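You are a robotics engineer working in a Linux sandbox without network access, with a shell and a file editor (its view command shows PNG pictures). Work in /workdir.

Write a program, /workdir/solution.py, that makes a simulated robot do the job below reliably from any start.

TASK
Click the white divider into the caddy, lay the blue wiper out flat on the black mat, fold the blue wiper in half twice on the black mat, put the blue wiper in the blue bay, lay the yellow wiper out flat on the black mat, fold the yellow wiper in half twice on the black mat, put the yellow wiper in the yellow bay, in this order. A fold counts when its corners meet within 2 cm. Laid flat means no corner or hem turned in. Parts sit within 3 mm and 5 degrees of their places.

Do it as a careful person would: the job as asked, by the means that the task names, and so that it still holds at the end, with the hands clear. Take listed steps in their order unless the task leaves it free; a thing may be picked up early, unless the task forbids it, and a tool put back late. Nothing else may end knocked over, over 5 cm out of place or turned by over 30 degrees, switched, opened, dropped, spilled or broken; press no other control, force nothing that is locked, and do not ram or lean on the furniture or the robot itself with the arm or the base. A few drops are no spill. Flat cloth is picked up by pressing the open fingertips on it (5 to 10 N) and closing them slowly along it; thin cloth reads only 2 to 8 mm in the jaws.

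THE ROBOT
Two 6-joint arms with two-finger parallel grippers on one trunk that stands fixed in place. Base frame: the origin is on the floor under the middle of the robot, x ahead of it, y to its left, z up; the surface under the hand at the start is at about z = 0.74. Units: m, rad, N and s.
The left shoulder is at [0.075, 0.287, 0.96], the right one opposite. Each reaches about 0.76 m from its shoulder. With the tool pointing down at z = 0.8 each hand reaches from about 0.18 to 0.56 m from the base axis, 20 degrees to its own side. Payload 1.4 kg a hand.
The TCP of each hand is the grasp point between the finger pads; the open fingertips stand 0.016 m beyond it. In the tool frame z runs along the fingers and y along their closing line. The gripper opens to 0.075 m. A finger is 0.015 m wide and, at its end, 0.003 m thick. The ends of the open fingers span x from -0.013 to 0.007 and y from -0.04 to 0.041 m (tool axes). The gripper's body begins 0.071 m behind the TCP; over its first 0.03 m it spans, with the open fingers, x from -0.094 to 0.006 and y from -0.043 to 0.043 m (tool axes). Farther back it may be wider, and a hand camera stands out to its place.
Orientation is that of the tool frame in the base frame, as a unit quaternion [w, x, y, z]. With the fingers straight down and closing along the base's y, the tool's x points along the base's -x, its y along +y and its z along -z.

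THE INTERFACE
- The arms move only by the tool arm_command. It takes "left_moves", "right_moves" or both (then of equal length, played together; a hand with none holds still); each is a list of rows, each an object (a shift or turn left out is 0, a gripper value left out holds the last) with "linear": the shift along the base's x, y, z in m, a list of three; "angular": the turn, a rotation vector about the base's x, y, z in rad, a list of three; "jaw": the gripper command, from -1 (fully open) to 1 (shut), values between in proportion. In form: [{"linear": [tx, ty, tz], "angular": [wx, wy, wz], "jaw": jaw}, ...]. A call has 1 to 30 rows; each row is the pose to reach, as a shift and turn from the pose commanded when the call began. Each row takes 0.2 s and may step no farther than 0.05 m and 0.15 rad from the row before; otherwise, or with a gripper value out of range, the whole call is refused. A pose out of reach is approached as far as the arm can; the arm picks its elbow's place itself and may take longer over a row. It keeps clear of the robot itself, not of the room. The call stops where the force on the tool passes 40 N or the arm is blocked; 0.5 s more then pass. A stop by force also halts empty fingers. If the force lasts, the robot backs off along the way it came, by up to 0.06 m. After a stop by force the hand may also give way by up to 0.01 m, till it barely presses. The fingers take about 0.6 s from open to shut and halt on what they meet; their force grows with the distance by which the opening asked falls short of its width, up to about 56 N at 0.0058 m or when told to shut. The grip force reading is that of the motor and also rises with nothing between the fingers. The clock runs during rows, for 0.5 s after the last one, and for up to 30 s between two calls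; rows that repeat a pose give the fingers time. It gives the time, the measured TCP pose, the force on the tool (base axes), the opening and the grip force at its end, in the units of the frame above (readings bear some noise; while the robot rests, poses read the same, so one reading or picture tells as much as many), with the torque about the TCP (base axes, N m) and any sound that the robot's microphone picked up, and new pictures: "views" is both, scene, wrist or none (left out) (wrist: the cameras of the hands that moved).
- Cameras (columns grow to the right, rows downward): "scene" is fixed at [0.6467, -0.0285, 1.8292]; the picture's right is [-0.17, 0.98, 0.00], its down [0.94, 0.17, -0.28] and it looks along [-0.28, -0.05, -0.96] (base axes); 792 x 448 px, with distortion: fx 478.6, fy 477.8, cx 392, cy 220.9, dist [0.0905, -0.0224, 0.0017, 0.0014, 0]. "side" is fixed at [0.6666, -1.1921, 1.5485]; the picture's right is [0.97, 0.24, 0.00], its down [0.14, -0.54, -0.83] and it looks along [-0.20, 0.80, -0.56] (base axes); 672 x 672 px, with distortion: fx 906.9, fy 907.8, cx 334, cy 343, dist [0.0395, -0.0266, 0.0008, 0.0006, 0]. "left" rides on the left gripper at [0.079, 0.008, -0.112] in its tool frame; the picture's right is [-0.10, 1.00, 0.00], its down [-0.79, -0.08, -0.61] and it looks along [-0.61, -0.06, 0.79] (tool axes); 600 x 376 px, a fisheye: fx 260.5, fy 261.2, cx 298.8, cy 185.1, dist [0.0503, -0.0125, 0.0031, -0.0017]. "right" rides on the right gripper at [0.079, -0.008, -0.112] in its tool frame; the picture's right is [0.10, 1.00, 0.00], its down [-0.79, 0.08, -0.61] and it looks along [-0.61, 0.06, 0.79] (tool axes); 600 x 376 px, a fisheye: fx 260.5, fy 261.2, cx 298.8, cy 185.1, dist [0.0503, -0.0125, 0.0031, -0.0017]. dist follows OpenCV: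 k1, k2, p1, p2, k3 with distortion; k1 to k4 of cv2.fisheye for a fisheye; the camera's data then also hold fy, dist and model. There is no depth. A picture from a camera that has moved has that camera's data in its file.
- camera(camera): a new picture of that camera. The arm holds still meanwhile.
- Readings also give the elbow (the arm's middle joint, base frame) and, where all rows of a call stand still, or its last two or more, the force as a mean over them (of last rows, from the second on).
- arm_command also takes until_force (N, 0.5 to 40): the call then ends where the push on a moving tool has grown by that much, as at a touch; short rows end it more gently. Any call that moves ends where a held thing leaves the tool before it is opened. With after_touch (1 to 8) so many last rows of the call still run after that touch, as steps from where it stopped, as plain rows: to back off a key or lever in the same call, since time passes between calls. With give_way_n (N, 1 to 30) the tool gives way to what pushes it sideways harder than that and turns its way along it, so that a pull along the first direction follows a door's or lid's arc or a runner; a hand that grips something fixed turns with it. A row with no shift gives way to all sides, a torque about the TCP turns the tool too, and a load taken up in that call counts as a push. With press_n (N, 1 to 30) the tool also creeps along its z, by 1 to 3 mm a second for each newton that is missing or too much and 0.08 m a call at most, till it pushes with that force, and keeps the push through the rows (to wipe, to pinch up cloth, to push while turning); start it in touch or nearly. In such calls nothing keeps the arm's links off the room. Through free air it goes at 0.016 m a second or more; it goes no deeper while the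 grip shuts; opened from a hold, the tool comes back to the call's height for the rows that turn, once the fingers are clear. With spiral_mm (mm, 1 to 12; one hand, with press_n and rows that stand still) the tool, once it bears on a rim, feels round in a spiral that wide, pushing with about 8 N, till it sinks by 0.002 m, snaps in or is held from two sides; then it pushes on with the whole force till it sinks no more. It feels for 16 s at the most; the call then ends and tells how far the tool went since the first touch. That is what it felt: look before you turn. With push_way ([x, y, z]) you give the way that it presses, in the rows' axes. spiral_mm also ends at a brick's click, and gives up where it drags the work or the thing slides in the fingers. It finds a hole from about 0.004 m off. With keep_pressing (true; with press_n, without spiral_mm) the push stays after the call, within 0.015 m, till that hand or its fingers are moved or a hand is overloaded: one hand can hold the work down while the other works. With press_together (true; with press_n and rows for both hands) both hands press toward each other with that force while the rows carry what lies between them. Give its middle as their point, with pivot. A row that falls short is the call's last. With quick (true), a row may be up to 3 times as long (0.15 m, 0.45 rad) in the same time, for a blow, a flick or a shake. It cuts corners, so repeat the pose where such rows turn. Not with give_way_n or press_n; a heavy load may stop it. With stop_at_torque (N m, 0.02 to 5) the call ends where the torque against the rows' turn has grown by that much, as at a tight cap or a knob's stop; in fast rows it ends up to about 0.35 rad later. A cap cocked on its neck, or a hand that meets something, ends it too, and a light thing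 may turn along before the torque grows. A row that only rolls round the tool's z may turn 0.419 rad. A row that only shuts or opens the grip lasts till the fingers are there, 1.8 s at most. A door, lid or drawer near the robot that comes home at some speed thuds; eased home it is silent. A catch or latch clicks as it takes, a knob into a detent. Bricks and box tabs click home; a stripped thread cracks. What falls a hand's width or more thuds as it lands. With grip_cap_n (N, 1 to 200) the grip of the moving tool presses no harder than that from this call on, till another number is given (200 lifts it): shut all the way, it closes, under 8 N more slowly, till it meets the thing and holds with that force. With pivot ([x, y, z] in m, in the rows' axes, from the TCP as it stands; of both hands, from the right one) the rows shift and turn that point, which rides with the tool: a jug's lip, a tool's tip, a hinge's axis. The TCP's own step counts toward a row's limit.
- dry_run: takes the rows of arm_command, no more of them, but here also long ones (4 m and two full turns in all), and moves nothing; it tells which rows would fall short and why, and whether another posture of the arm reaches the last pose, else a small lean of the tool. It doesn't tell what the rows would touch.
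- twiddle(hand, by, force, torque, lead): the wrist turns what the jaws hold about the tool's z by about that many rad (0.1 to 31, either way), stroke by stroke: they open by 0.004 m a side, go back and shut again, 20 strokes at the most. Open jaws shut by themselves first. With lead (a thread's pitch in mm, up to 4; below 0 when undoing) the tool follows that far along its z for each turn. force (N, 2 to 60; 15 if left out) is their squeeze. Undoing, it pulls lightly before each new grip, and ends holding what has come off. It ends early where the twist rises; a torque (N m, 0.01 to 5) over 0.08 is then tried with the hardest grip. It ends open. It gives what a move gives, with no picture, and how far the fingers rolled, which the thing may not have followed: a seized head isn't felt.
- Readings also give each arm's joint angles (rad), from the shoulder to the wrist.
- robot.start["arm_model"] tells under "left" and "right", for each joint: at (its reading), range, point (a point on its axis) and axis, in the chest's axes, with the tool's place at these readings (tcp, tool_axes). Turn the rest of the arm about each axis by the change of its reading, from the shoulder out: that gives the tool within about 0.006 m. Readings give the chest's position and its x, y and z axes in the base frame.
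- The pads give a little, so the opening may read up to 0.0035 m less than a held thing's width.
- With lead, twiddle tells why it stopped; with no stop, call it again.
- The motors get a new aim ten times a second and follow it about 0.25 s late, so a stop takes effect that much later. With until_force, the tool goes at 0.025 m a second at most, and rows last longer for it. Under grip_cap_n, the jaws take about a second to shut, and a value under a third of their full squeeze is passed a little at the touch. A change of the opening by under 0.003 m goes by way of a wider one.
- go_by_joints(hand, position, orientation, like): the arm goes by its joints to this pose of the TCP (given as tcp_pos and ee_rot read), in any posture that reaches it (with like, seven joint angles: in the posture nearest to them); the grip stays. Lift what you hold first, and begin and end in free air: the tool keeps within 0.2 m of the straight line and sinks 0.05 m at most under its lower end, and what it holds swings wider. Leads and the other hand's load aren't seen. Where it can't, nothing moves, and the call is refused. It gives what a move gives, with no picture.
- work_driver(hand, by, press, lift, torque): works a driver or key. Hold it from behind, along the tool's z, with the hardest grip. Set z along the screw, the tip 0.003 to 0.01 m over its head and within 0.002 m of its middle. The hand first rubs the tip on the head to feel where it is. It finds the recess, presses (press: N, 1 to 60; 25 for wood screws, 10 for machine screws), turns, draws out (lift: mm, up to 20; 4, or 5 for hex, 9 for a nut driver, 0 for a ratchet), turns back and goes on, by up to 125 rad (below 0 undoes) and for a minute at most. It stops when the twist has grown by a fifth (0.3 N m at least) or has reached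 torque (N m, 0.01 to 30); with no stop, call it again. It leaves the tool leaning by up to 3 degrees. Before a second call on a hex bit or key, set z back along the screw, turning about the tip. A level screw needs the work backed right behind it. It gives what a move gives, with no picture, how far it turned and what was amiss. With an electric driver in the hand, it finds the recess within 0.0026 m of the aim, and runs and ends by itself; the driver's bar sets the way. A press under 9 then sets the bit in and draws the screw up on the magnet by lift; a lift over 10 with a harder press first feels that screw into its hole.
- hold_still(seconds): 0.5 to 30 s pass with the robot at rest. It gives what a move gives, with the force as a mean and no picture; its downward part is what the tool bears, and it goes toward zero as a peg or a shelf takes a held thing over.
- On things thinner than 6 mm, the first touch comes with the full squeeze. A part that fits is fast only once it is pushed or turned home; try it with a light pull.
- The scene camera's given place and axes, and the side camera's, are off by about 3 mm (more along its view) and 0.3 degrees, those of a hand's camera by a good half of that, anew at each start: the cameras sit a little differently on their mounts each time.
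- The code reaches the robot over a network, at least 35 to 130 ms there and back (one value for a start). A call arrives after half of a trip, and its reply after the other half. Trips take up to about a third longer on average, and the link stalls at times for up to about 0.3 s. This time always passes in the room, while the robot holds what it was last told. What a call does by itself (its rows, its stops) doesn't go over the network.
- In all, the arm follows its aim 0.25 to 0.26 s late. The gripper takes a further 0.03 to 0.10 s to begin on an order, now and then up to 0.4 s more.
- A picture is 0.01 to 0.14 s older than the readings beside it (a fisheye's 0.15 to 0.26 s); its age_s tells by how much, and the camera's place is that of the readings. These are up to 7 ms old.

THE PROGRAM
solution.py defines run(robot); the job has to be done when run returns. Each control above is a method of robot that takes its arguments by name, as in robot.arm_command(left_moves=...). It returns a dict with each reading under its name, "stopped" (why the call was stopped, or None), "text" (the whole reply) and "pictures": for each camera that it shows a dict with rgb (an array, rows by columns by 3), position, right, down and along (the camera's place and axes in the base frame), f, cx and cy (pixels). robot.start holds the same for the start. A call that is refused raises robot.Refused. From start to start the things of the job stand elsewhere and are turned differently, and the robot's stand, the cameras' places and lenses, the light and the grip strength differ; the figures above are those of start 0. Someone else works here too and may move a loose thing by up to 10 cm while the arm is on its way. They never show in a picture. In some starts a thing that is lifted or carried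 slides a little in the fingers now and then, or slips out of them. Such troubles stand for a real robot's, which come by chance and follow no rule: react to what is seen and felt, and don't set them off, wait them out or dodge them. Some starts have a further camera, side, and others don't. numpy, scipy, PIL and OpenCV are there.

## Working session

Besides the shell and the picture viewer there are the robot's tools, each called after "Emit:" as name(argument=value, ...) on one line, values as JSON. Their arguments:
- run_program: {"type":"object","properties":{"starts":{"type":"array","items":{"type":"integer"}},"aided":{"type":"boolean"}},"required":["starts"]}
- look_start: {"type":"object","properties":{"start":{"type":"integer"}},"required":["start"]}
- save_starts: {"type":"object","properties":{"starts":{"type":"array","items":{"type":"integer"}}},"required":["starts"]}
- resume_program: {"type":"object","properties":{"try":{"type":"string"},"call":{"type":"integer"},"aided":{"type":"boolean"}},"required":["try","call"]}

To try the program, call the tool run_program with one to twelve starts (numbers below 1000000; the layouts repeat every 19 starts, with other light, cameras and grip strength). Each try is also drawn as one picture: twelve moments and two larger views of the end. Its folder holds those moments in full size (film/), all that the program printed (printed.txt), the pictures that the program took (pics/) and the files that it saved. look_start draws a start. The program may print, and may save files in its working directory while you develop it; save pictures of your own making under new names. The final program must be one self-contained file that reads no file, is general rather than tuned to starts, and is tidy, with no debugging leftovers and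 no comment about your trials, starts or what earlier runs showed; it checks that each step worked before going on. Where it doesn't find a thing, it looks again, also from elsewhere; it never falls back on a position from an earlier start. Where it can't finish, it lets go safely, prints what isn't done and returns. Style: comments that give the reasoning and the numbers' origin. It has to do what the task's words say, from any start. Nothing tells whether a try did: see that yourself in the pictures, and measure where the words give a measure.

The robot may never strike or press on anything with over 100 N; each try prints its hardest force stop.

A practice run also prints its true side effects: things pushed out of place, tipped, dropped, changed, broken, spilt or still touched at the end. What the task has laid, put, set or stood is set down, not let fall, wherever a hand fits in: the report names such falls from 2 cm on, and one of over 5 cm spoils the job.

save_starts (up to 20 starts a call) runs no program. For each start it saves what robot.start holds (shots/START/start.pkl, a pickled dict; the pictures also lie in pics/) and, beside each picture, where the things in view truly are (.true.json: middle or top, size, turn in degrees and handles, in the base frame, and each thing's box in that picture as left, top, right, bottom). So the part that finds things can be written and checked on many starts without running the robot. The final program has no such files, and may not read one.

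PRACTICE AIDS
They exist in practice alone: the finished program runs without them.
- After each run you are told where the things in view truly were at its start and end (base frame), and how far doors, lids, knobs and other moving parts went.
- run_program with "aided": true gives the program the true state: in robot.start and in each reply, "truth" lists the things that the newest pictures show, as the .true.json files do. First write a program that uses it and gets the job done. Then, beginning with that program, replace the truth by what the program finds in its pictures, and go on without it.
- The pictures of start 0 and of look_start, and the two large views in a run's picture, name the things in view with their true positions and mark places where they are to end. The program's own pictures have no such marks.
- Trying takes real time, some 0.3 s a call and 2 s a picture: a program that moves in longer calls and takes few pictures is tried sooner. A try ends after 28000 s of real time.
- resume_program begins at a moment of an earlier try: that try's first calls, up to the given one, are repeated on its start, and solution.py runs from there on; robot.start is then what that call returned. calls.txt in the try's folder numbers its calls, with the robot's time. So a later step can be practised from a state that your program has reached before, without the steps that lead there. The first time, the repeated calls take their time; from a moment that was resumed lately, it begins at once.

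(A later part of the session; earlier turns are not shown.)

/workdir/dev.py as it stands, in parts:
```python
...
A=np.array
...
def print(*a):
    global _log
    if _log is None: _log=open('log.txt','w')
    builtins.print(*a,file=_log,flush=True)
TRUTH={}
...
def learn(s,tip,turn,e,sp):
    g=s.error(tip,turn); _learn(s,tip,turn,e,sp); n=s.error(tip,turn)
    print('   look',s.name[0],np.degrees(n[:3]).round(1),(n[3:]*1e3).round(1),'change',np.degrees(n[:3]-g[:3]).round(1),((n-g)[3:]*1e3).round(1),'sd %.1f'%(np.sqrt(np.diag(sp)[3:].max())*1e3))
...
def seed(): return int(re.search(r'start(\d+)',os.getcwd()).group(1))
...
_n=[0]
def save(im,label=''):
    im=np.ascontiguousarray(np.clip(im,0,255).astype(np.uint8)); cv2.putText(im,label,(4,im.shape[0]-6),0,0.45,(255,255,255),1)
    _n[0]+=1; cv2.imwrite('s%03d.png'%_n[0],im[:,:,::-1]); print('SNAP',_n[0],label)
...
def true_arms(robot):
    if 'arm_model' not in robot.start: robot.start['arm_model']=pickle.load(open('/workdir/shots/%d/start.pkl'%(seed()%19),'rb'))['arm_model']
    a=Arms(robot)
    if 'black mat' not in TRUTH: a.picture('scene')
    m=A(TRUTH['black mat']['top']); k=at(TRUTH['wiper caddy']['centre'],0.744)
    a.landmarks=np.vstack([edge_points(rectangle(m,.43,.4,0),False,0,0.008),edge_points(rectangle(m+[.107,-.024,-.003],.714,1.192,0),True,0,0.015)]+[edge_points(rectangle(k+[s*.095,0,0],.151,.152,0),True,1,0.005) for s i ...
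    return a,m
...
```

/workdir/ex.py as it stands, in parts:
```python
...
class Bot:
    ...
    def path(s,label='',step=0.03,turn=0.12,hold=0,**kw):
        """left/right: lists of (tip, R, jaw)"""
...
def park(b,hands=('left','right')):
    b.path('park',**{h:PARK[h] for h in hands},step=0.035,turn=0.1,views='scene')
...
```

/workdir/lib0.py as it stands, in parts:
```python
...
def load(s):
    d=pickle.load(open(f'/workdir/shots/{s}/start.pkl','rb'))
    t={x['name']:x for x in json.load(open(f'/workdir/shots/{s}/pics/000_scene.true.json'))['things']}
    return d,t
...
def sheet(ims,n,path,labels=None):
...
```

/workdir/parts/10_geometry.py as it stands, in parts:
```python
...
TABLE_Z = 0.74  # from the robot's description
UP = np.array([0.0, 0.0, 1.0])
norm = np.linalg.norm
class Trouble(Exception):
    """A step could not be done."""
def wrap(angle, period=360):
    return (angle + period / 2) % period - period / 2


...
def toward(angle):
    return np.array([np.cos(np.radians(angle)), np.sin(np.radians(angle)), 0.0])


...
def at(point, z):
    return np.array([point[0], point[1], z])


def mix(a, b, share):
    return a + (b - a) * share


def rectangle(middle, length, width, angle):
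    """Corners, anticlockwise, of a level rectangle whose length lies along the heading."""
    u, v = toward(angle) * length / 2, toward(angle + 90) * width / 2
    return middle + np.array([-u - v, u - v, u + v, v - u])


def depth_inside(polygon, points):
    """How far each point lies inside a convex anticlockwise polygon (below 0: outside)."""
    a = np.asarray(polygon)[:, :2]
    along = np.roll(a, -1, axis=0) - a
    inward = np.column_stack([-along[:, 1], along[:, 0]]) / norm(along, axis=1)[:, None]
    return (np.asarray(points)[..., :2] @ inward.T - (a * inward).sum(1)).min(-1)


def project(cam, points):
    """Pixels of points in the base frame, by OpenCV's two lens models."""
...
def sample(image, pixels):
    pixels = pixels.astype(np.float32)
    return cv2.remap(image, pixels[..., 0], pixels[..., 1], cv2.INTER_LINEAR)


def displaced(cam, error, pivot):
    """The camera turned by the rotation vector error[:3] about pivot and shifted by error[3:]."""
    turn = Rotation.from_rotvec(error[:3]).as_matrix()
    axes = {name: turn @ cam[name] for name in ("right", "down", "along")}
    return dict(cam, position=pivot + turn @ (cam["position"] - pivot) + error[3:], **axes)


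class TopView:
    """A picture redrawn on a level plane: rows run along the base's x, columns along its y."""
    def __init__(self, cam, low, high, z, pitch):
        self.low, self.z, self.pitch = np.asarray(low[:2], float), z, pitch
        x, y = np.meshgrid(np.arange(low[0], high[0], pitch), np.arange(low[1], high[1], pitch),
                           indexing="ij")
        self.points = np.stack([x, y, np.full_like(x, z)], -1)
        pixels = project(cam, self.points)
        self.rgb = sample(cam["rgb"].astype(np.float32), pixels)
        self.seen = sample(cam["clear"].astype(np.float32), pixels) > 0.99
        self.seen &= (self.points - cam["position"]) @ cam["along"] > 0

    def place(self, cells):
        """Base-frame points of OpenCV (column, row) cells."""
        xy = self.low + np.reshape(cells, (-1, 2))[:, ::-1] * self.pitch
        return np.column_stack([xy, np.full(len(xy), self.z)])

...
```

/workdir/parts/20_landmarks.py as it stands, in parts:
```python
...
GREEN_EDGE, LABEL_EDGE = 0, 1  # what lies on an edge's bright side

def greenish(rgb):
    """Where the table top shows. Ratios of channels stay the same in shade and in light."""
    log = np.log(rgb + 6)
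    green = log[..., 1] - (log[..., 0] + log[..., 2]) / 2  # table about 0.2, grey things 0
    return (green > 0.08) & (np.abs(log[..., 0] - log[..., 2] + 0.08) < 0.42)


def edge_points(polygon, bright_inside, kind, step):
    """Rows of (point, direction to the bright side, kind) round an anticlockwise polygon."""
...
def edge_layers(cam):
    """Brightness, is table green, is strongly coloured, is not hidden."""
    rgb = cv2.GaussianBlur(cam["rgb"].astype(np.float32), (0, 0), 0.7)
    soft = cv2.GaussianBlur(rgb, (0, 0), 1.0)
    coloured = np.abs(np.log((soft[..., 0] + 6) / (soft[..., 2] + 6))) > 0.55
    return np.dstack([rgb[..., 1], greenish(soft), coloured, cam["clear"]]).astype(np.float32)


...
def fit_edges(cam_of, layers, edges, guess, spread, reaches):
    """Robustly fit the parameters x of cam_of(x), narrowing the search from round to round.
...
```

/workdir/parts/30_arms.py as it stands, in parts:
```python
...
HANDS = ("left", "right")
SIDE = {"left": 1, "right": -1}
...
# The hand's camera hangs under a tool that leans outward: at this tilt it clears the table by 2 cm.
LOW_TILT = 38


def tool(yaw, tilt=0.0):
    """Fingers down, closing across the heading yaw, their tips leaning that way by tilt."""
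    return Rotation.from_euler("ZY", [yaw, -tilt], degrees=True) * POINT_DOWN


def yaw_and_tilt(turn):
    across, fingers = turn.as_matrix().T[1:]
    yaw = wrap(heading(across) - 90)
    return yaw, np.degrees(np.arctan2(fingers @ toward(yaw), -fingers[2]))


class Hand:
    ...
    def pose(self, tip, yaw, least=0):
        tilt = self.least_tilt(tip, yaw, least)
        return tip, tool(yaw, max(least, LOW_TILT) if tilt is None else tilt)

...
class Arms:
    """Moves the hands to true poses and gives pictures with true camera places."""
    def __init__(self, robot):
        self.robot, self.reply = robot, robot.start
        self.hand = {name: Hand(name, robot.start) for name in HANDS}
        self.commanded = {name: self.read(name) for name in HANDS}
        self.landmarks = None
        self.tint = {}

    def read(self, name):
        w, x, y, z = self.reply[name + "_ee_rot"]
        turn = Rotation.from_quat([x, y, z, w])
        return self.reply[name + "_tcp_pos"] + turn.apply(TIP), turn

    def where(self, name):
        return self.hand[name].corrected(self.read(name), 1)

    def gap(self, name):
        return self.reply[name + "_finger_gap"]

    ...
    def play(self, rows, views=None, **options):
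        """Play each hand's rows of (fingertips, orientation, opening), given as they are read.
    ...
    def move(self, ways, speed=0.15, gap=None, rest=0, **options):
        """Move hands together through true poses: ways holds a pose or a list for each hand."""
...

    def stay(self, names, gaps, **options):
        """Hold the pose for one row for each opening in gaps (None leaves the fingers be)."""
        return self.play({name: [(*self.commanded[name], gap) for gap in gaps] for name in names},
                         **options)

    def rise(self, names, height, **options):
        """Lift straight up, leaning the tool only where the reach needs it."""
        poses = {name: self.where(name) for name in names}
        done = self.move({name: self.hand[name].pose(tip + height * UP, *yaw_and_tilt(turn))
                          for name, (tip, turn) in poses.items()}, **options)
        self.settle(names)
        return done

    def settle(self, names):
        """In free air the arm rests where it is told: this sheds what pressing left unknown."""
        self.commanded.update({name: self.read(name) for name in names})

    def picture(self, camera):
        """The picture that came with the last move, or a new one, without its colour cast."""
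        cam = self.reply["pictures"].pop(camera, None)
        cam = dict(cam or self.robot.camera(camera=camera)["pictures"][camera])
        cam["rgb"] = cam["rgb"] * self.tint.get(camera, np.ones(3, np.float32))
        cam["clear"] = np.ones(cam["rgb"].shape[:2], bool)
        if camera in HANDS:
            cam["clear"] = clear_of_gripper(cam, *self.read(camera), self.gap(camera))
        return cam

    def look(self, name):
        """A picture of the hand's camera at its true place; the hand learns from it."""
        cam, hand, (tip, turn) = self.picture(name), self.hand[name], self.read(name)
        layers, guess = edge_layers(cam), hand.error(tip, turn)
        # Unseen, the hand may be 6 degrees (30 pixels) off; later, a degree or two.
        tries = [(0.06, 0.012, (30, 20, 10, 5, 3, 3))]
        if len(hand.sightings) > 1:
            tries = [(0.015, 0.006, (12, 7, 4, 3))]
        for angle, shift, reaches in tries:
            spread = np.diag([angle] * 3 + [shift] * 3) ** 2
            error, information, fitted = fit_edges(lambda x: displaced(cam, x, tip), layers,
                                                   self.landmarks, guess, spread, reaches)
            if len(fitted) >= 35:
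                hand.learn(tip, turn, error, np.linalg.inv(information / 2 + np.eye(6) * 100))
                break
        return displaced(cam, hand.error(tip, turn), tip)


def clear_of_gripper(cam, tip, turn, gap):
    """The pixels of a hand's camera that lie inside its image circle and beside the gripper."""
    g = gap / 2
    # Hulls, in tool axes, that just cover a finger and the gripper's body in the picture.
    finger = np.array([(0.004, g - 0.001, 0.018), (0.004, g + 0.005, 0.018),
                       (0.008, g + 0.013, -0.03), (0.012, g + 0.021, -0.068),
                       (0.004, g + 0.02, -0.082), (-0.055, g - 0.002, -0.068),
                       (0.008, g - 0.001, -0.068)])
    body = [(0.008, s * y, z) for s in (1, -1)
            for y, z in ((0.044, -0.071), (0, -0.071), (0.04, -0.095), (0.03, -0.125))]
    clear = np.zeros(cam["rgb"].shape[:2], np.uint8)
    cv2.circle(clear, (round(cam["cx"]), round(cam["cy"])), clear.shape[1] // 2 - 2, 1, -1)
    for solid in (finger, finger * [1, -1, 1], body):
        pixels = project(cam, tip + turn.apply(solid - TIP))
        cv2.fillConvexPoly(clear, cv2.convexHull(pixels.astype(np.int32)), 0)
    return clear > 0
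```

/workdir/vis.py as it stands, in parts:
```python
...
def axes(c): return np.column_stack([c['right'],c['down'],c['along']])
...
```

```bash
cd /workdir; cat > parts/40_bench.py <<'E'
# ----------------------------------------------------------------------------------------------
# The rigid things on the bench. Their sizes were measured on the parts themselves.
# ----------------------------------------------------------------------------------------------

MAT_SIZE, MAT_Z = (0.43, 0.40), TABLE_Z + 0.003
CADDY_SIZE, CADDY_FLOOR_Z, CADDY_RIM_Z = (0.376, 0.186), TABLE_Z + 0.004, TABLE_Z + 0.036
LABEL_SIZE, BAY_OFFSET = (0.151, 0.152), 0.095  # a coloured label covers the floor of each bay
DIVIDER_LENGTH, DIVIDER_HEIGHT, BAR_SIZE = 0.179, 0.062, (0.08, 0.012)
BENCH_LOW, BENCH_HIGH = (0.1, -0.85), (1.0, 0.8)  # a little more than the two arms can reach
PARKED = {name: (np.array([0.18, 0.53 * SIDE[name], 0.93]), tool(45 * SIDE[name]))
          for name in HANDS}  # beside the robot, where no arm hides the bench


def seek(view, score, angles):
    """Place, heading and value of the best match of a pattern of rectangles.

    score(mean) gives the pattern's value at each cell, where mean(image, size, ahead, aside)
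    is the image's mean over a rectangle that lies so far from the cell in the pattern's axes.
    """
    def mean(image, size, ahead=0.0, aside=0.0):
        cells = int(np.hypot(abs(ahead) + size[0] / 2, abs(aside) + size[1] / 2) / view.pitch) + 1
        x, y = np.mgrid[-cells:cells + 1, -cells:cells + 1] * view.pitch
        c, s, _ = toward(angle)
        inside = np.minimum(size[0] / 2 - np.abs(c * x + s * y - ahead),
                            size[1] / 2 - np.abs(c * y - s * x - aside))
        kernel = np.clip(inside / view.pitch + 0.5, 0, 1)
        return cv2.filter2D(image.astype(np.float32), -1, kernel / kernel.sum())

    best = (None, None, -np.inf)
    for angle in angles:
        value = score(mean)
        cell = np.unravel_index(value.argmax(), value.shape)
        if value[cell] > best[2]:
            best = (view.points[cell], float(angle), float(value[cell]))
    return best


def largest_blob(mask):
    count, labels, stats, _ = cv2.connectedComponentsWithStats(mask.astype(np.uint8))
    return labels == 1 + stats[1:, cv2.CC_STAT_AREA].argmax() if count > 1 else mask


def morph(mask, operation, cells):
    disc = cv2.getStructuringElement(cv2.MORPH_ELLIPSE, (2 * cells + 1,) * 2)
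    return cv2.morphologyEx(mask.astype(np.uint8), operation, disc) > 0


def fit_level(cam, edges, middle, reaches=(6, 4, 3, 2)):
    """How far edges must be shifted and turned about middle to fit, and how many then do."""
    def cam_of(x):
        return displaced(cam, -np.array([0, 0, x[2], x[0], x[1], 0]), middle + at(x, 0))

    x, _, fitted = fit_edges(cam_of, edge_layers(cam), edges, np.zeros(3),
                             np.diag([0.02, 0.02, 0.1]) ** 2, reaches)
    return at(x, 0), np.degrees(x[2]), fitted


class Bench:
    """Where the table top, the mat and the caddy are."""

    def __init__(self, cam):
        view = TopView(cam, BENCH_LOW, BENCH_HIGH, MAT_Z, 0.005)
        green = largest_blob(morph(greenish(view.rgb) & view.seen, cv2.MORPH_OPEN, 2))
        if green.sum() * view.pitch ** 2 < 0.1:
            raise Trouble("the table top is not in view")
        dark = (view.rgb.max(-1) < 0.65 * np.median(view.rgb[green, 1])) & view.seen
        rim = np.add(MAT_SIZE, 0.1)
        middle, angle, _ = seek(view, lambda mean: mean(dark, MAT_SIZE) + 2 * mean(green, rim)
                                - 2 * mean(green, MAT_SIZE), range(-90, 90, 3))
        shift, turn, fitted = fit_level(cam, self._mat_edges(middle, angle), middle)
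        if len(fitted) < 80:  # of about 200 points round the mat
            raise Trouble("the mat is not in view")
        self.mat, self.mat_angle = middle + shift, angle + turn
        self.mat_outline = rectangle(self.mat, *MAT_SIZE, self.mat_angle)
        self.table, table_edges = self._table(cam, view.points[green])
        self.fixed_edges = np.vstack([self._mat_edges(self.mat, self.mat_angle), *table_edges])
        self.caddy = self.caddy_angle = None

    @staticmethod
    def _mat_edges(middle, angle):
        return edge_points(rectangle(middle, *MAT_SIZE, angle), False, GREEN_EDGE, 0.008)

    @staticmethod
    def _table(cam, green_points):
        """The table top's outline, and those stretches of its sides that show clearly."""
        middle, size, angle = cv2.minAreaRect(green_points[:, :2].astype(np.float32))
        outline = rectangle(at(middle, TABLE_Z), *size, angle)
        edges, sides = edge_points(outline, True, GREEN_EDGE, 0.015), []
        for quarter in range(4):
            side = edges[edges[:, 3:6] @ toward(angle + 90 * quarter) > 0.9]
            pivot = side[:, :3].mean(0)
            shift, turn, fitted = fit_level(cam, side, pivot)
            spin = Rotation.from_euler("z", turn, degrees=True)
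            side[:, :3] = pivot + shift + spin.apply(side[:, :3] - pivot)
            if len(fitted) >= 20:
                sides.append(side[fitted.min():fitted.max() + 1])
        return outline, sides

    @staticmethod
    def label_edges(middle, angle):
        return np.vstack([edge_points(rectangle(middle + s * BAY_OFFSET * toward(angle),
                                                *LABEL_SIZE, angle), True, LABEL_EDGE, 0.005)
                          for s in (1, -1)])

    def find_caddy(self, cam):
        """The caddy is the box-sized patch that hides the green; it heads to its yellow bay."""
        view = TopView(cam, BENCH_LOW, BENCH_HIGH, mix(TABLE_Z, CADDY_RIM_Z, 0.5), 0.005)
        hidden = ~greenish(view.rgb) & (depth_inside(self.table, view.points) > 0.01)
        hidden &= depth_inside(self.mat_outline, view.points) < -0.005
        hidden = hidden * np.where(view.seen, 1, 0.5)
        rim = np.add(CADDY_SIZE, 0.05)
        middle, angle, value = seek(view, lambda mean: 2.4 * mean(hidden, CADDY_SIZE)
                                    - 2 * mean(hidden, rim), range(-90, 90, 3))
        if value < 0.7:  # a perfect match gives 1
            raise Trouble("the caddy is not in view")
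        middle = at(middle, CADDY_FLOOR_Z)
        shift, turn, fitted = fit_level(cam, self.label_edges(middle, angle), middle, (4, 3, 2))
        if len(fitted) >= 60:
            middle, angle = middle + shift, angle + turn
        warmth = (view.rgb[..., 0] - view.rgb[..., 2]) * np.sign((view.points - middle)
                                                                 @ toward(angle))
        if warmth[depth_inside(rectangle(middle, *CADDY_SIZE, angle), view.points) > 0].sum() < 0:
            angle = wrap(angle + 180)
        self.caddy, self.caddy_angle = middle, angle

    def bay(self, colour):
        return self.caddy + toward(self.caddy_angle) * BAY_OFFSET * (-1 if colour == "blue" else 1)

    def landmarks(self):
        return np.vstack([self.fixed_edges, self.label_edges(self.caddy, self.caddy_angle)])

    def find_divider(self, cam, low=BENCH_LOW, high=BENCH_HIGH, pitch=0.002, foot_z=TABLE_Z):
        """The top of the standing divider's grip bar, its heading, and how plainly it shows.

        Seen at that height, it is a short white streak that is redder than both its flanks.
        """
        def streak(view):
            white = np.log(np.minimum(view.rgb[..., 0], view.rgb[..., 2]) + 20)
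            free = view.seen & (depth_inside(self.table, view.points) > -0.02)
            free &= np.abs(np.log((view.rgb[..., 0] + 6) / (view.rgb[..., 2] + 6))) < 0.35
            half, flank = (BAR_SIZE[0] / 2, 0.008), (BAR_SIZE[0] / 2, 0.006)

            def score(mean):
                contrast = [mean(white, half, ahead) - mean(white, flank, ahead, aside)
                            for ahead in (-0.02, 0.02) for aside in (-0.011, 0.011)]
                return np.where(free, np.sqrt(np.maximum(contrast, 0)).prod(0) ** 0.5, 0)
            return score

        z = foot_z + DIVIDER_HEIGHT - 0.001
        view = TopView(cam, low, high, z, 0.003)
        top, angle, _ = seek(view, streak(view), range(-90, 90, 9))
        view = TopView(cam, top - 0.07, top + 0.07, z, 0.001)
        return seek(view, streak(view), angle + np.arange(-7, 7.1, 1))


E
cat > t1.py <<'E'
from dev import *
from builtins import print
import lib0,sys
def cases():
    for f in sorted(glob.glob('runs/052*/park.pkl')):
        o=pickle.load(open(f,'rb')); yield f[14:16],o['scene'],o['truth2'],o
    for s in (0,1,4,6,8,16):
        st,L=pickle.load(open(f'runs/004_start{s}/cal.pkl','rb')); c=dict(L[0][1]); c['clear']=np.ones(c['rgb'].shape[:2],bool); yield s,c,lib0.load(s)[1],None
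if __name__=='__main__':
  for s,c,T,o in cases():
    t0=time.time(); b=Bench(c); b.find_caddy(c); p,an,v=b.find_divider(c)
    e=b.mat-T['black mat']['top']; v0=TopView(c,b.mat-0.15,b.mat+0.15,MAT_Z,0.005).rgb.reshape(-1,3).mean(0)
    print(s,'mat',(e[:2]*1e3).round(1),'%.1f'%b.mat_angle,'caddy',((b.caddy-T['wiper caddy']['centre']-e)[:2]*1e3).round(1),'%.1f'%b.caddy_angle,'div',((p-T['white divider']['centre']-e)[:2]*1e3).round(1),'%.0f %.2f'%(wrap(an-T['white divider']['yaw'],180),v),len(b.fixed_edges),v0.round(),'%.1fs'%(time.time()-t0))
E
python3 t1.py
```

```text
19 mat [-5.7 -4.3] -0.3 caddy [ -2.3 -14.5] -0.2 div [-0.3  0.3] 0 0.78 344 [ 94.  98. 104.] 3.3s
20 mat [5.6 8.9] -0.2 caddy [-0.4 -4.1] 2.5 div [-188.6  802.1] 44 0.91 327 [88. 91. 92.] 2.9s
21 mat [ 2.9 -6.9] 0.0 caddy [-0.1  0.5] -0.1 div [-0.9  0.9] -1 0.68 323 [69. 71. 71.] 2.7s
22 mat [-4.5  1.9] 0.2 caddy [ 0.6 -0.3] 0.2 div [1.5 0.1] 1 0.61 251 [77. 86. 94.] 2.3s
23 mat [-0.1 -9.5] -0.1 caddy [-0.8 -2.6] -0.0 div [ 0.1 -0.5] 0 0.61 392 [83. 83. 86.] 2.3s
24 mat [-4.   0.5] -0.1 caddy [-0.9  0.1] -0.1 div [-0.   1.5] 1 0.69 233 [62. 61. 58.] 2.4s
25 mat [-1.3 -7. ] -0.2 caddy [-1.2  0.5] -0.2 div [-2.7  1. ] -1 0.58 389 [73. 73. 74.] 2.7s
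26 mat [ 1.6 -2.9] 0.1 caddy [-0.   0.1] 0.0 div [0.4 0.9] 1 0.68 243 [69. 69. 69.] 3.7s
27 mat [-3.4 -3.3] -0.3 caddy [-1.  -1.6] -0.2 div [-1.6  0.3] 0 0.69 327 [66. 70. 74.] 3.7sTraceback (most recent call last):
  File "/workdir/t1.py", line 11, in <module>
    t0=time.time(); b=Bench(c); b.find_caddy(c); p,an,v=b.find_divider(c)
                                ~~~~~~~~~~~~^^^
  File "/workdir/parts/40_bench.py", line 115, in find_caddy
    raise Trouble("the caddy is not in view")
dev.Trouble: the caddy is not in view
```

```bash
cd /workdir; cat > t2.py <<'E'
from t1 import *
ims=[]
for s,c,T,o in cases():
    if str(s) not in sys.argv[1:]: continue
    v=TopView(c,(0.15,-0.8),(0.85,0.7),0.758,0.0032); g=greenish(v.rgb)
    ims.append(np.vstack([v.rgb,g[...,None]*np.ones(3)*200]).astype(np.uint8))
lib0.sheet(ims,4,'tmp/a.png')
E
python3 t2.py 19 20 28 29
```

```text
(no output)
```

View /workdir/tmp/a.png

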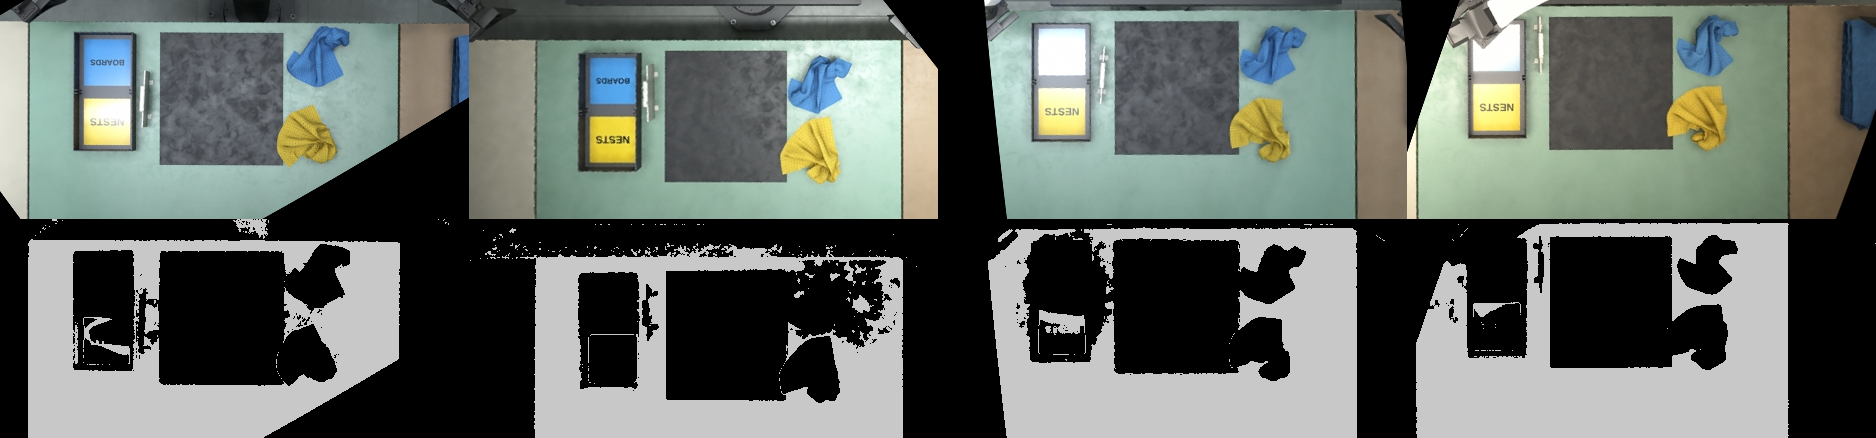

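```bash
cd /workdir; python3 - <<'E'
import re
p='parts/40_bench.py'; s=open(p).read()
a=s.index("    @staticmethod\n    def label_edges"); b=s.index("        warmth = ")
s=s[:a]+'''    @staticmethod
    def caddy_edges(middle, angle, eye):
        """The caddy's outline and its labels' borders, so far as the walls let eye see them."""
        walls = edge_points(rectangle(middle, *CADDY_SIZE, angle), False, GREEN_EDGE, 0.008)
        from_outside = ((eye - walls[:, :3]) * walls[:, 3:6]).sum(1) > 0
        walls[:, 2] = np.where(from_outside, TABLE_Z, CADDY_RIM_Z)
        labels = np.vstack([edge_points(rectangle(middle + s * BAY_OFFSET * toward(angle),
                                                  *LABEL_SIZE, angle), True, LABEL_EDGE, 0.005)
                            for s in (1, -1)])
        at_rim = mix(labels[:, :3], eye, (CADDY_RIM_Z - CADDY_FLOOR_Z) / (eye[2] - CADDY_FLOOR_Z))
        in_sight = depth_inside(rectangle(middle, *CADDY_SIZE, angle), at_rim) > 0.007
        return np.vstack([walls, labels[in_sight]])

    def find_caddy(self, cam):
        """The caddy is a frame of dark walls round two labels; it heads to the yellow one."""
        view = TopView(cam, BENCH_LOW, BENCH_HIGH, mix(TABLE_Z, CADDY_RIM_Z, 0.5), 0.005)
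        light = np.log(view.rgb.max(-1) + 20)
        light[~view.seen] = np.median(light[view.seen])
        length, width = CADDY_SIZE

        def frame(mean):
            def wall(size, ahead, aside):
                inner, on, outer = (mean(light, size, ahead + d * np.sign(ahead),
                                         aside + d * np.sign(aside)) for d in (-0.04, -0.004, 0.02))
                return np.clip(np.minimum(inner, outer) - on, 0, 0.5)
            return sum(wall((0.008, 0.12), s * length / 2, 0) + wall((0.3, 0.008), 0, s * width / 2)
                       for s in (1, -1)) / 2

        middle, angle, value = seek(view, frame, range(-90, 90, 3))
        if value < 0.6:  # four plain walls give 1
            raise Trouble("the caddy is not in view")
        middle = at(middle, CADDY_FLOOR_Z)
        shift, turn, _ = fit_level(cam, self.caddy_edges(middle, angle, cam["position"]), middle)
        middle, angle = middle + shift, angle + turn
'''+s[b:]
s=s.replace('''    def landmarks(self):
        return np.vstack([self.fixed_edges, self.label_edges(self.caddy, self.caddy_angle)])''','''    def landmarks(self, eye):
        return np.vstack([self.fixed_edges, self.caddy_edges(self.caddy, self.caddy_angle, eye)])''')
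s=s.replace("view.points) > -0.02)","view.points) > 0.04)")
s=s.replace("np.array([0.18, 0.53 * SIDE[name], 0.93]), tool(45 * SIDE[name])","np.array([0.11, 0.57 * SIDE[name], 0.93]), tool(65 * SIDE[name])")
open(p,'w').write(s)
p='parts/20_landmarks.py'; s=open(p).read()
s=s.replace('''def greenish(rgb):
    """Where the table top shows. Ratios of channels stay the same in shade and in light."""''','''def greenish(rgb):
    """Where the table top shows. Ratios of channels stay the same in shade, but pale in glare."""''')
s=s.replace("    return (green > 0.08) & (np","    least = np.interp(rgb[..., 1], [130, 200], [0.08, 0.02])\n    return (green > least) & (np")
open(p,'w').write(s)
p='parts/30_arms.py'; s=open(p).read()
s=s.replace("self.landmarks, guess","self.landmarks(cam['position']), guess")
open(p,'w').write(s)
p='dev.py'; s=open(p).read()
s=s.replace("a.landmarks=np.vstack(","a.landmarks=lambda eye:np.vstack(")
open(p,'w').write(s)
E
python3 t1.py
```

```text
19 mat [-5.7 -4.3] -0.3 caddy [-2.   0.3] -0.3 div [-0.3  0.3] 0 0.78 355 [ 94.  98. 104.] 6.7s
20 mat [5.9 8.7] 0.0 caddy [-0.8  4.1] -0.2 div [-2.9  1.3] 0 0.76 280 [88. 91. 92.] 5.0s
21 mat [ 2.9 -6.9] 0.0 caddy [-0.2  0.7] -0.1 div [-0.9  0.9] -1 0.68 323 [69. 71. 71.] 5.1s
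22 mat [-4.5  1.9] 0.2 caddy [0.6 0.2] 0.2 div [1.5 0.1] 1 0.61 204 [77. 86. 94.] 5.4s
23 mat [-0.1 -9.9] -0.1 caddy [-0.8 -1.9] -0.1 div [ 0.1 -0.1] 0 0.61 392 [83. 83. 86.] 5.9s
24 mat [-4.   0.5] -0.1 caddy [-0.6  1. ] -0.1 div [-0.   1.5] 1 0.69 233 [62. 61. 58.] 6.3s
25 mat [-1.2 -6.9] -0.2 caddy [-2.  1.] -0.2 div [-2.8  0.9] -1 0.58 389 [73. 73. 74.] 7.3s
26 mat [ 1.6 -2.9] 0.1 caddy [0.8 0.4] 0.0 div [0.4 0.9] 1 0.68 243 [69. 69. 69.] 7.3s
27 mat [-3.4 -3.3] -0.3 caddy [-1.2 -1.4] -0.2 div [-1.6  0.3] 0 0.69 327 [66. 70. 74.] 7.1s
28 mat [11.3  4.4] -0.0 caddy [-0.8 -0.5] 0.0 div [-0.3 -0.4] 0 0.47 388 [86. 90. 95.] 6.2s
29 mat [-2.6 -4.2] 0.2 caddy [ 1.  -0.1] 0.2 div [ 297.6 -395.8] -12 0.77 303 [84. 81. 77.] 6.5s
30 mat [-0.7  4.8] 0.2 caddy [1.2 0.3] 0.1 div [ 0.7 -0.8] 1 0.77 266 [75. 71. 67.] 6.7s
0 mat [ 0.  -1.9] -0.1 caddy [-0.2  0.6] -0.2 div [-1.   0.9] 0 0.84 235 [72. 76. 75.] 6.6s
1 mat [-8.  -5.1] 0.2 caddy [2.  0.6] 0.1 div [2.  0.1] 1 0.62 330 [75. 78. 81.] 10.3s
4 mat [4.1 1.5] -0.0 caddy [-0.   0.1] 0.0 div [1.9 0.5] 0 0.56 312 [82. 81. 81.] 5.0s
6 mat [1.7 0.9] 0.0 caddy [-0.8  0.7] 0.0 div [ -32.7 -379.9] -16 0.56 406 [79. 79. 81.] 5.6s
8 mat [-4.1 -0.2] 0.2 caddy [ 2.  -0.1] 0.1 div [2.1 0.2] 0 0.66 251 [74. 70. 64.] 6.1s
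16 mat [0.8 4.9] -0.3 caddy [-1.7  1. ] -0.3 div [-1.8  1.1] -1 0.65 393 [83. 88. 94.] 6.9s
```

```bash
cd /workdir; python3 - <<'E'
p='parts/20_landmarks.py'; s=open(p).read()
s=s.replace("def greenish(rgb):","def greenish(rgb, in_glare=0.02):").replace("[0.08, 0.02])","[0.08, in_glare])")
open(p,'w').write(s)
p='parts/40_bench.py'; s=open(p).read()
s=s.replace("morph(greenish(view.rgb) & view.seen","morph(greenish(view.rgb, 0.1) & view.seen")
s=s.replace("free = view.seen & (depth_inside(self.table, view.points) > 0.04)","free = morph(view.seen, cv2.MORPH_ERODE, round(0.012 / view.pitch))\n            free &= depth_inside(self.table, view.points) > 0.04")
s=s.replace("high=BENCH_HIGH, pitch=0.002, foot_z","high=BENCH_HIGH, foot_z")
s+='''class Workplace:
    """The arms together with what they know of the bench."""

    def __init__(self, robot):
        self.arms = Arms(robot)
        self.bench = Bench(self.overview())
        self.arms.grey_patch = TopView.grid(self.bench.mat - 0.14, self.bench.mat + 0.14, MAT_Z,
                                            0.005)
        cam = self.overview()  # now without its colour cast
        self.bench = Bench(cam)
        self.bench.find_caddy(cam)
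        self.arms.landmarks = self.bench.landmarks

    def park(self, names=HANDS, views=None):
        away = {name: PARKED[name] for name in names
                if norm(self.arms.where(name)[0] - PARKED[name][0]) > 0.05}
        if away:
            self.arms.travel(away, views=views)

    def overview(self):
        self.park(views="scene")
        return self.arms.picture("scene")


'''
open(p,'w').write(s)
p='parts/10_geometry.py'; s=open(p).read()
s=s.replace('''        x, y = np.meshgrid(np.arange(low[0], high[0], pitch), np.arange(low[1], high[1], pitch),
                           indexing="ij")
        self.points = np.stack([x, y, np.full_like(x, z)], -1)
''','''        self.points = self.grid(low, high, z, pitch)
''').replace('''    def place(self, cells):''','''    @staticmethod
    def grid(low, high, z, pitch):
        x, y = np.meshgrid(np.arange(low[0], high[0], pitch), np.arange(low[1], high[1], pitch),
                           indexing="ij")
        return np.stack([x, y, np.full_like(x, z)], -1)

    def place(self, cells):''')
open(p,'w').write(s)
p='parts/30_arms.py'; s=open(p).read()
s=s.replace('''        self.landmarks = None
        self.tint = {}''','''        self.landmarks = self.grey_patch = None
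        self.tint = {}''')
s=s.replace('''        cam["rgb"] = cam["rgb"] * self.tint.get(camera, np.ones(3, np.float32))
        cam["clear"] = np.ones(cam["rgb"].shape[:2], bool)
        if camera in HANDS:
            cam["clear"] = clear_of_gripper(cam, *self.read(camera), self.gap(camera))
        return cam
''','''        cam["clear"] = np.ones(cam["rgb"].shape[:2], bool)
        if camera in HANDS:
            cam["clear"] = clear_of_gripper(cam, *self.read(camera), self.gap(camera))
        if camera not in self.tint and self.grey_patch is not None:
            seen = sample(cam["rgb"] * cam["clear"][..., None], project(cam, self.grey_patch))
            grey = seen[(seen.min(-1) > 25) & (seen.min(-1) > 0.7 * seen.max(-1))]
            if len(grey) > 400:
                self.tint[camera] = np.float32(grey.mean() / grey.mean(0))
        cam["rgb"] = cam["rgb"] * self.tint.get(camera, np.ones(3, np.float32))
        return cam
''')
a=s.index("    def look(self, name):"); b=s.index("def clear_of_gripper")
s=s[:a]+'''    def look(self, name, landmarks=None):
        """A picture of the hand's camera at its true place; the hand learns from it."""
        cam, hand, (tip, turn) = self.picture(name), self.hand[name], self.read(name)
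        guess = hand.error(tip, turn)
        edges = (landmarks or self.landmarks)(displaced(cam, guess, tip)["position"])
        # Unseen, the hand may be 6 degrees (30 pixels) off; later, a degree or two.
        angle, shift, reaches = 0.06, 0.012, (30, 20, 10, 5, 3, 3)
        if len(hand.sightings) > 1:
            angle, shift, reaches = 0.015, 0.006, (12, 7, 4, 3)
        error, information, fitted = fit_edges(lambda x: displaced(cam, x, tip), edge_layers(cam),
                                               edges, guess,
                                               np.diag([angle] * 3 + [shift] * 3) ** 2, reaches)
        if len(fitted) >= 35:
            hand.learn(tip, turn, error, np.linalg.inv(information / 2 + np.eye(6) * 100))
        return displaced(cam, error if len(fitted) >= 100 else hand.error(tip, turn), tip)


'''+s[b:]
s=s.replace('''    def stay(self, names''','''    def travel(self, goals, **options):
        """Go to poses through free air, high enough to pass over everything on the bench."""
        ways = {}
        for name, (goal, goal_turn) in goals.items():
            start, turn = self.where(name)
            angles = np.array([yaw_and_tilt(turn), yaw_and_tilt(goal_turn)])
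            floor = TRAVEL_Z if norm((goal - start)[:2]) > 0.03 else 0
            tips = np.array([at(p, max(p[2], floor)) for p in (start, goal)])
            ways[name] = [self.hand[name].pose(mix(*tips, share), *mix(*angles, share))
                          for share in (0, 1 / 3, 2 / 3, 1)] + [(goal, goal_turn)]
        done = self.move(ways, speed=0.2, rest=1, **options)
        self.settle(goals)
        return done

    def stay(self, names''')
s=s.replace("LOW_TILT = 38\n","LOW_TILT = 38\nTRAVEL_Z = TABLE_Z + 0.075  # the divider and a crumpled wiper stand up to 66 mm high\n")
open(p,'w').write(s)
E
python3 t1.py | cut -c1-90 | awk 'NR==11||NR==16'
cat >> dev.py <<'E'
def tdiv(l=''):
    D=TRUTH['white divider']; K=TRUTH['wiper caddy']; print('TEST',l,'div-caddy',((A(D['centre'])-K['centre'])*1e3).round(),D['yaw'],D['tilt'],D['foot_top_z'],'caddy',K['centre'],K['yaw'])
def fix_start(robot):
    if 'arm_model' not in robot.start: robot.start['arm_model']=pickle.load(open('/workdir/shots/%d/start.pkl'%(seed()%19),'rb'))['arm_model']
def keep(c,label):
    _n[0]+=1; pickle.dump((dict(c,rgb=np.clip(c['rgb'],0,255).astype(np.uint8)),dict(TRUTH)),open('k%03d_%s.pkl'%(_n[0],label),'wb'))
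E
cat > solution.py <<'E'
import sys; sys.path.insert(0,'/workdir')
from dev import *
@guard
def run(robot):
    w=Workplace(robot); a,b=w.arms,w.bench; h='right'
    top,ang,v=b.find_divider(w.overview()); print('TEST',top,ang,v)
    for up in(0.07,0.02):
        p=top-toward(ang)*0.012
        a.travel({h:a.hand[h].pose(p+up*UP,ang)},gap=0.05,views='wrist'); c=a.look(h); keep(c,'hover')
        top,ang,v=b.find_divider(c,top-0.15,top+0.15); print('TEST',top,ang,v)
    p=top-toward(ang)*0.012-0.016*UP
    a.move({h:(p,tool(ang))},speed=0.06,rest=1); a.stay([h],[0.03,0.015,0,0],views='wrist'); c=a.look(h); keep(c,'grip'); save(c['rgb'][:260,150:450],'grip'); tdiv('grip')
    t,R=a.where(h); print('TEST in hand',(t-p)*1e3,(R*tool(ang).inv()).as_rotvec(degrees=True))
    yaw=wrap(b.caddy_angle,180)-90; R1=Rotation.from_euler('z',yaw-yaw_and_tilt(R)[0],degrees=True)*tool(*yaw_and_tilt(R))
    q=at(b.caddy,t[2]+0.046)+toward(yaw)*((t-top)@toward(ang))
    a.move({h:[(t+0.05*UP,R),(q+0.004*UP,R1)]},speed=0.1,rest=2,views='wrist')
    E=lambda eye:b.caddy_edges(b.caddy,b.caddy_angle,eye)
    for k in range(2):
        c=a.look(h,E); keep(c,'over'); tdiv('over'); t,R=a.where(h); print('TEST off',(t-q)*1e3,(R*R1.inv()).as_rotvec(degrees=True))
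        p0,R0=a.commanded[h]; a.play({h:[(p0+q-t,R1*R.inv()*R0,None)]*3},views='wrist')
    c=a.look(h,E); keep(c,'over'); save(c['rgb'][:260,150:450],'over'); tdiv('over'); t,R=a.where(h); print('TEST off',(t-q)*1e3,(R*R1.inv()).as_rotvec(degrees=True))
    a.stay([h],[None]*5,press_n=4,views='wrist'); tdiv('touch'); save(a.picture(h)['rgb'][:260,150:450],'touch')
    a.stay([h],[None]*10,press_n=15,spiral_mm=5,views='wrist'); tdiv('spiral'); save(a.picture(h)['rgb'][:260,150:450],'spiral')
    a.stay([h],[None]*8,press_n=20,views='wrist'); tdiv('press'); c=a.look(h,E); keep(c,'in')
    a.stay([h],[0.03,0.04]); a.rise([h],0.06,views='wrist'); c=a.look(h,E); keep(c,'done'); save(c['rgb'][:260,150:450],'done'); tdiv('done')
E
```

```text
29 mat [-2.6 -4.2] 0.2 caddy [ 1.  -0.1] 0.2 div [2.6 0.2] 0 0.53 303 [84. 81. 77.] 6.3s
6 mat [1.7 0.9] 0.0 caddy [-0.8  0.7] 0.0 div [ 185.3 -152.9] -90 0.48 405 [79. 79. 81.] 6
```

Emit:
run_program(starts=[19,29], aided=true)

```text
start 19: the program ran to its end; ended at 24 s after 9 calls; force stops 1, the hardest at 51 N; side effects: none; picture: runs/053_start19/film.png
truly, at the start (base frame, m): white divider middle [0.473, -0.329, 0.771], turned -3.0 degrees; blue wiper middle [0.311, 0.233, 0.759], its own corners [[0.251, 0.325, 0.741], [0.273, 0.221, 0.741], [0.31, 0.146, 0.741], [0.39, 0.306, 0.743]], 31% lying open; black mat top [0.47, -0.09, 0.743], turned -90.0 degrees; blue bay top [0.356, -0.46, 0.744], turned -90.0 degrees; yellow wiper middle [0.608, 0.206, 0.757], its own corners [[0.574, 0.253, 0.741], [0.655, 0.202, 0.741], [0.692, 0.13, 0.741], [0.486, 0.208, 0.741]], 33% lying open; yellow bay top [0.544, -0.46, 0.744], turned -90.0 degrees; wiper caddy middle [0.45, -0.46, 0.758], turned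 -90.0 degrees
truly, at the end (base frame, m): white divider middle [0.522, -0.308, 0.771], turned -4.0 degrees; blue wiper middle [0.311, 0.233, 0.759], its own corners [[0.251, 0.325, 0.741], [0.273, 0.221, 0.741], [0.31, 0.146, 0.741], [0.39, 0.306, 0.743]], 31% lying open; black mat top [0.47, -0.09, 0.743], turned -90.0 degrees; blue bay top [0.356, -0.46, 0.744], turned -90.0 degrees; yellow wiper middle [0.608, 0.206, 0.757], its own corners [[0.574, 0.253, 0.741], [0.655, 0.202, 0.741], [0.692, 0.13, 0.741], [0.486, 0.208, 0.741]], 33% lying open; yellow bay top [0.544, -0.46, 0.744], turned -90.0 degrees; wiper caddy middle [0.45, -0.46, 0.758], turned -90.0 degrees; folded blue t-shirt middle [0.452, 0.801, 0.769], turned -89.0 degrees; folded blue t-shirt middle [0.46, 0.792, 0.749], turned -91.0 degrees
EXC

start 29: the program ran to its end; ended at 23 s after 9 calls; force stops 0; side effects: none; picture: runs/053_start29/film.png
truly, at the start (base frame, m): white divider middle [0.292, -0.375, 0.771], turned -179.0 degrees; blue wiper middle [0.279, 0.178, 0.761], its own corners [[0.22, 0.261, 0.741], [0.244, 0.174, 0.741], [0.274, 0.081, 0.741], [0.348, 0.257, 0.743]], 31% lying open; black mat top [0.42, -0.14, 0.743], turned -90.0 degrees; blue bay top [0.306, -0.51, 0.744], turned -90.0 degrees; yellow wiper middle [0.552, 0.156, 0.757], its own corners [[0.547, 0.228, 0.741], [0.605, 0.148, 0.741], [0.592, 0.043, 0.744], [0.429, 0.215, 0.741]], 36% lying open; yellow bay top [0.494, -0.51, 0.744], turned -90.0 degrees; wiper caddy middle [0.4, -0.51, 0.758], turned -90.0 degrees
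truly, at the end (base frame, m): white divider middle [0.287, -0.373, 0.771], turned -174.0 degrees; blue wiper middle [0.279, 0.178, 0.761], its own corners [[0.22, 0.261, 0.741], [0.244, 0.174, 0.741], [0.274, 0.081, 0.741], [0.348, 0.257, 0.743]], 31% lying open; black mat top [0.42, -0.14, 0.743], turned -90.0 degrees; blue bay top [0.306, -0.51, 0.744], turned -90.0 degrees; yellow wiper middle [0.552, 0.156, 0.757], its own corners [[0.547, 0.228, 0.741], [0.605, 0.148, 0.741], [0.592, 0.043, 0.744], [0.429, 0.215, 0.741]], 36% lying open; yellow bay top [0.494, -0.51, 0.744], turned -90.0 degrees; wiper caddy middle [0.4, -0.51, 0.758], turned -90.0 degrees; folded blue t-shirt middle [0.402, 0.751, 0.769], turned -89.0 degrees; folded blue t-shirt middle [0.41, 0.742, 0.749], turned -91.0 degrees
EXC
```

```bash
/workdir/lg 053 260 '.' 120
```

```text
14:59:03
#1 nit__/overview/park/travel t4(+4.2) | l [0.1077, 0.5688, 0.9463] F[-0.53, -1.91, -0.46] gap 74.9 g0 | r [0.1091, -0.5667, 0.9461] F[-0.85, 2.32, -0.72] gap 75.0 g0
TEST [ 0.467 -0.333  0.801] -3.0 0.7097154259681702
#4 travel t15(+10.4) | r [0.4516, -0.3327, 0.8896] F[-2.88, 0.57, -0.56] gap 50.0 g0
   look r [ 2.   1.8 -2. ] [-6.6 -0.5 -1.4] change [ 2.   1.8 -2. ] [-6.6 -0.5 -1.4] sd 0.7
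TEST [ 0.464 -0.334  0.801] -4.0 0.450426310300827
#5 travel t17(+2.1) | r [0.4556, -0.3329, 0.8374] F[-1.13, -0.23, 0.82] gap 50.0 g0
   look r [ 2.1  2.  -2.1] [-7.3 -2.5 -1.6] change [ 0.1  0.2 -0.1] [-0.1 -1.9  0.2] sd 0.5
TEST [ 0.593 -0.34   0.801] -93.0 0.4434611201286316
#6  t21(+4.2) | r [0.612, -0.319, 0.8427] F[1.9, -1.2, 3.8] gap 51.0 g0
      >> right hand out of reach, approached as far as the arm can: row 13 (row 13: the arm can't take that pose from this posture; short by 0.007 m and 0.052 rad)
      >> stopped in row 14 (right hand): the force on the tool passed its limit at 51 N (the readings are from after the stop); the commanded pose is now the measured one
#7 stay t22(+1.6) | r [0.6028, -0.3208, 0.8362] F[-1.87, 0.18, -1.86] gap 0.0 g41
   look r [ 2.5  0.2 -1.5] [-18.8  -5.9  -4.6] change [ 0.3 -1.7  0.3] [-12.7  -1.6  -1.7] sd 0.6
SNAP 4 grip
TEST grip div-caddy [ 72. 152.  13.] -4.0 0 [0.74, 0.802] caddy [0.45, -0.46, 0.758] -90.0
TEST in hand [-7.3231 -1.7091 30.8062] [ 1.5967 -7.0843  7.3808]
#8  t24(+1.0) | r [0.6093, -0.322, 0.8466] F[-18.7, 1.3, -3.9] gap 0.0 g41
      >> right hand out of reach, approached as far as the arm can: row 2 (row 2: the arm can't take that pose from this posture; short by 0.015 m and 0.017 rad)
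   look r [ 2.4 -0.2 -1.7] [-20.1  -6.9  -6.9] change [-0.1 -0.4 -0.2] [-0.7 -1.  -1.9] sd 2.5
TEST over div-caddy [ 72. 152.  13.] -4.0 0 [0.74, 0.802] caddy [0.45, -0.46, 0.758] -90.0
TEST off [149.1237 121.805  -37.8186] [-0.7379 -9.1046  3.9102]
Traceback (most recent call last):
  File "/workdir/dev.py", line 36, in g
    try: f(Spy(robot))
         ~^^^^^^^^^^^^
  File "solution.py", line 20, in run
    p0,R0=a.commanded[h]; a.play({h:[(p0+q-t,R1*R.inv()*R0,None)]*3},views='wrist')
                          ~~~~~~^^^^^^^^^^^^^^^^^^^^^^^^^^^^^^^^^^^^^^^^^^^^^^^^^^^
  File "/workdir/parts/30_arms.py", line 163, in play
    self.reply = self.robot.arm_command(**call)
                 ~~~~~~~~~~~~~~~~~~~~~~^^^^^^^^
  File "/workdir/dev.py", line 18, in f
    t0=time.time(); r=getattr(s.r,name)(**kw); s.n+=1; s.keep(r)
                      ~~~~~~~~~~~~~~~~~^^^^^^
Refused: row 1 steps farther than a row can; nothing moved
#1 nit__/overview/park/travel t4(+4.2) | l [0.1109, 0.5665, 0.9464] F[-0.22, -0.96, -0.72] gap 75.0 g0 | r [0.1084, -0.5672, 0.9456] F[-1.0, 2.13, -0.59] gap 74.9 g0
TEST [ 0.292 -0.379  0.801] 1.0 0.5215888619422913
#4 travel t14(+9.5) | r [0.2764, -0.3785, 0.887] F[-1.85, 0.97, -0.2] gap 50.2 g0
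   look r [-0.8 -2.2 -0.6] [-2.2 -6.8  1.7] change [-0.8 -2.2 -0.6] [-2.2 -6.8  1.7] sd 0.3
TEST [ 0.29  -0.379  0.801] 1.0 0.4927191734313965
#5 travel t16(+2.3) | r [0.2772, -0.3731, 0.8358] F[-0.04, -0.49, 0.77] gap 50.2 g0
   look r [-0.8 -2.3 -0.8] [-2.1 -7.3  1.2] change [-0.1 -0.1 -0.2] [-0.7 -0.4 -0.8] sd 0.3
TEST [ 0.237 -0.382  0.801] 7.0 0.3098485767841339
#6  t18(+2.4) | r [0.2245, -0.377, 0.8006] F[1.7, 0.2, 0.6] gap 50.2 g0
#7 stay t20(+1.9) | r [0.2253, -0.3768, 0.8004] F[0.01, 0.11, 0.18] gap 2.7 g57
   look r [-0.9 -2.1 -0.7] [-1.5 -6.7  1.6] change [-0.   0.2  0.1] [0.2 0.1 1.1] sd 0.4
SNAP 4 grip
TEST grip div-caddy [-108.  139.   13.] -173.0 0 [0.74, 0.802] caddy [0.4, -0.51, 0.758] -90.0
TEST in hand [0.9791 0.5708 0.8994] [-0.0102  0.4103 -0.1691]
#8  t23(+2.3) | r [0.27, -0.4047, 0.8497] F[1.9, -0.6, -0.2] gap 0.1 g44
      >> stopped in row 9 (right hand): the held thing left the tool; the commanded pose is now the measured one
   look r [-1.2 -2.  -1.3] [-1.4 -8.3  1.1] change [-0.1  0.1 -0.5] [ 1.1 -0.8 -0.8] sd 1.9
TEST over div-caddy [-113.  137.   13.] -174.0 0 [0.74, 0.802] caddy [0.4, -0.51, 0.758] -90.0
TEST off [-126.9383   89.7232    2.7594] [-0.1821  0.154  72.595 ]
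Traceback (most recent call last):
  File "/workdir/dev.py", line 36, in g
    try: f(Spy(robot))
         ~^^^^^^^^^^^^
  File "solution.py", line 20, in run
    p0,R0=a.commanded[h]; a.play({h:[(p0+q-t,R1*R.inv()*R0,None)]*3},views='wrist')
                          ~~~~~~^^^^^^^^^^^^^^^^^^^^^^^^^^^^^^^^^^^^^^^^^^^^^^^^^^^
  File "/workdir/parts/30_arms.py", line 163, in play
    self.reply = self.robot.arm_command(**call)
                 ~~~~~~~~~~~~~~~~~~~~~~^^^^^^^^
  File "/workdir/dev.py", line 18, in f
    t0=time.time(); r=getattr(s.r,name)(**kw); s.n+=1; s.keep(r)
                      ~~~~~~~~~~~~~~~~~^^^^^^
Refused: row 1 steps farther than a row can; nothing moved
8 23.5 s arm_command
8 22.6 s arm_command
```

View /workdir/tmp/a.png

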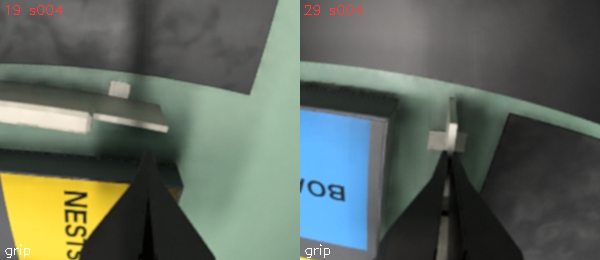

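```bash
cd /workdir; cat > t2.py <<'E'
from t1 import *
ims=[]
for f in sorted(glob.glob('runs/053*/k*hover.pkl')):
    c,T=pickle.load(open(f,'rb')); p=A(T['white divider']['centre'])
    ims.append(c['rgb'][:330,220:380])
    for z in(0.802,0.742):
        v=TopView(c,p[:2]-[0.11,0.04],p[:2]+[0.11,0.04],z,0.22/330); ims.append(v.rgb.astype(np.uint8)[:330])
cv2.imwrite('tmp/a.png',np.hstack(ims)[:,:,::-1])
E
python3 t2.py
```

```text
(no output)
```

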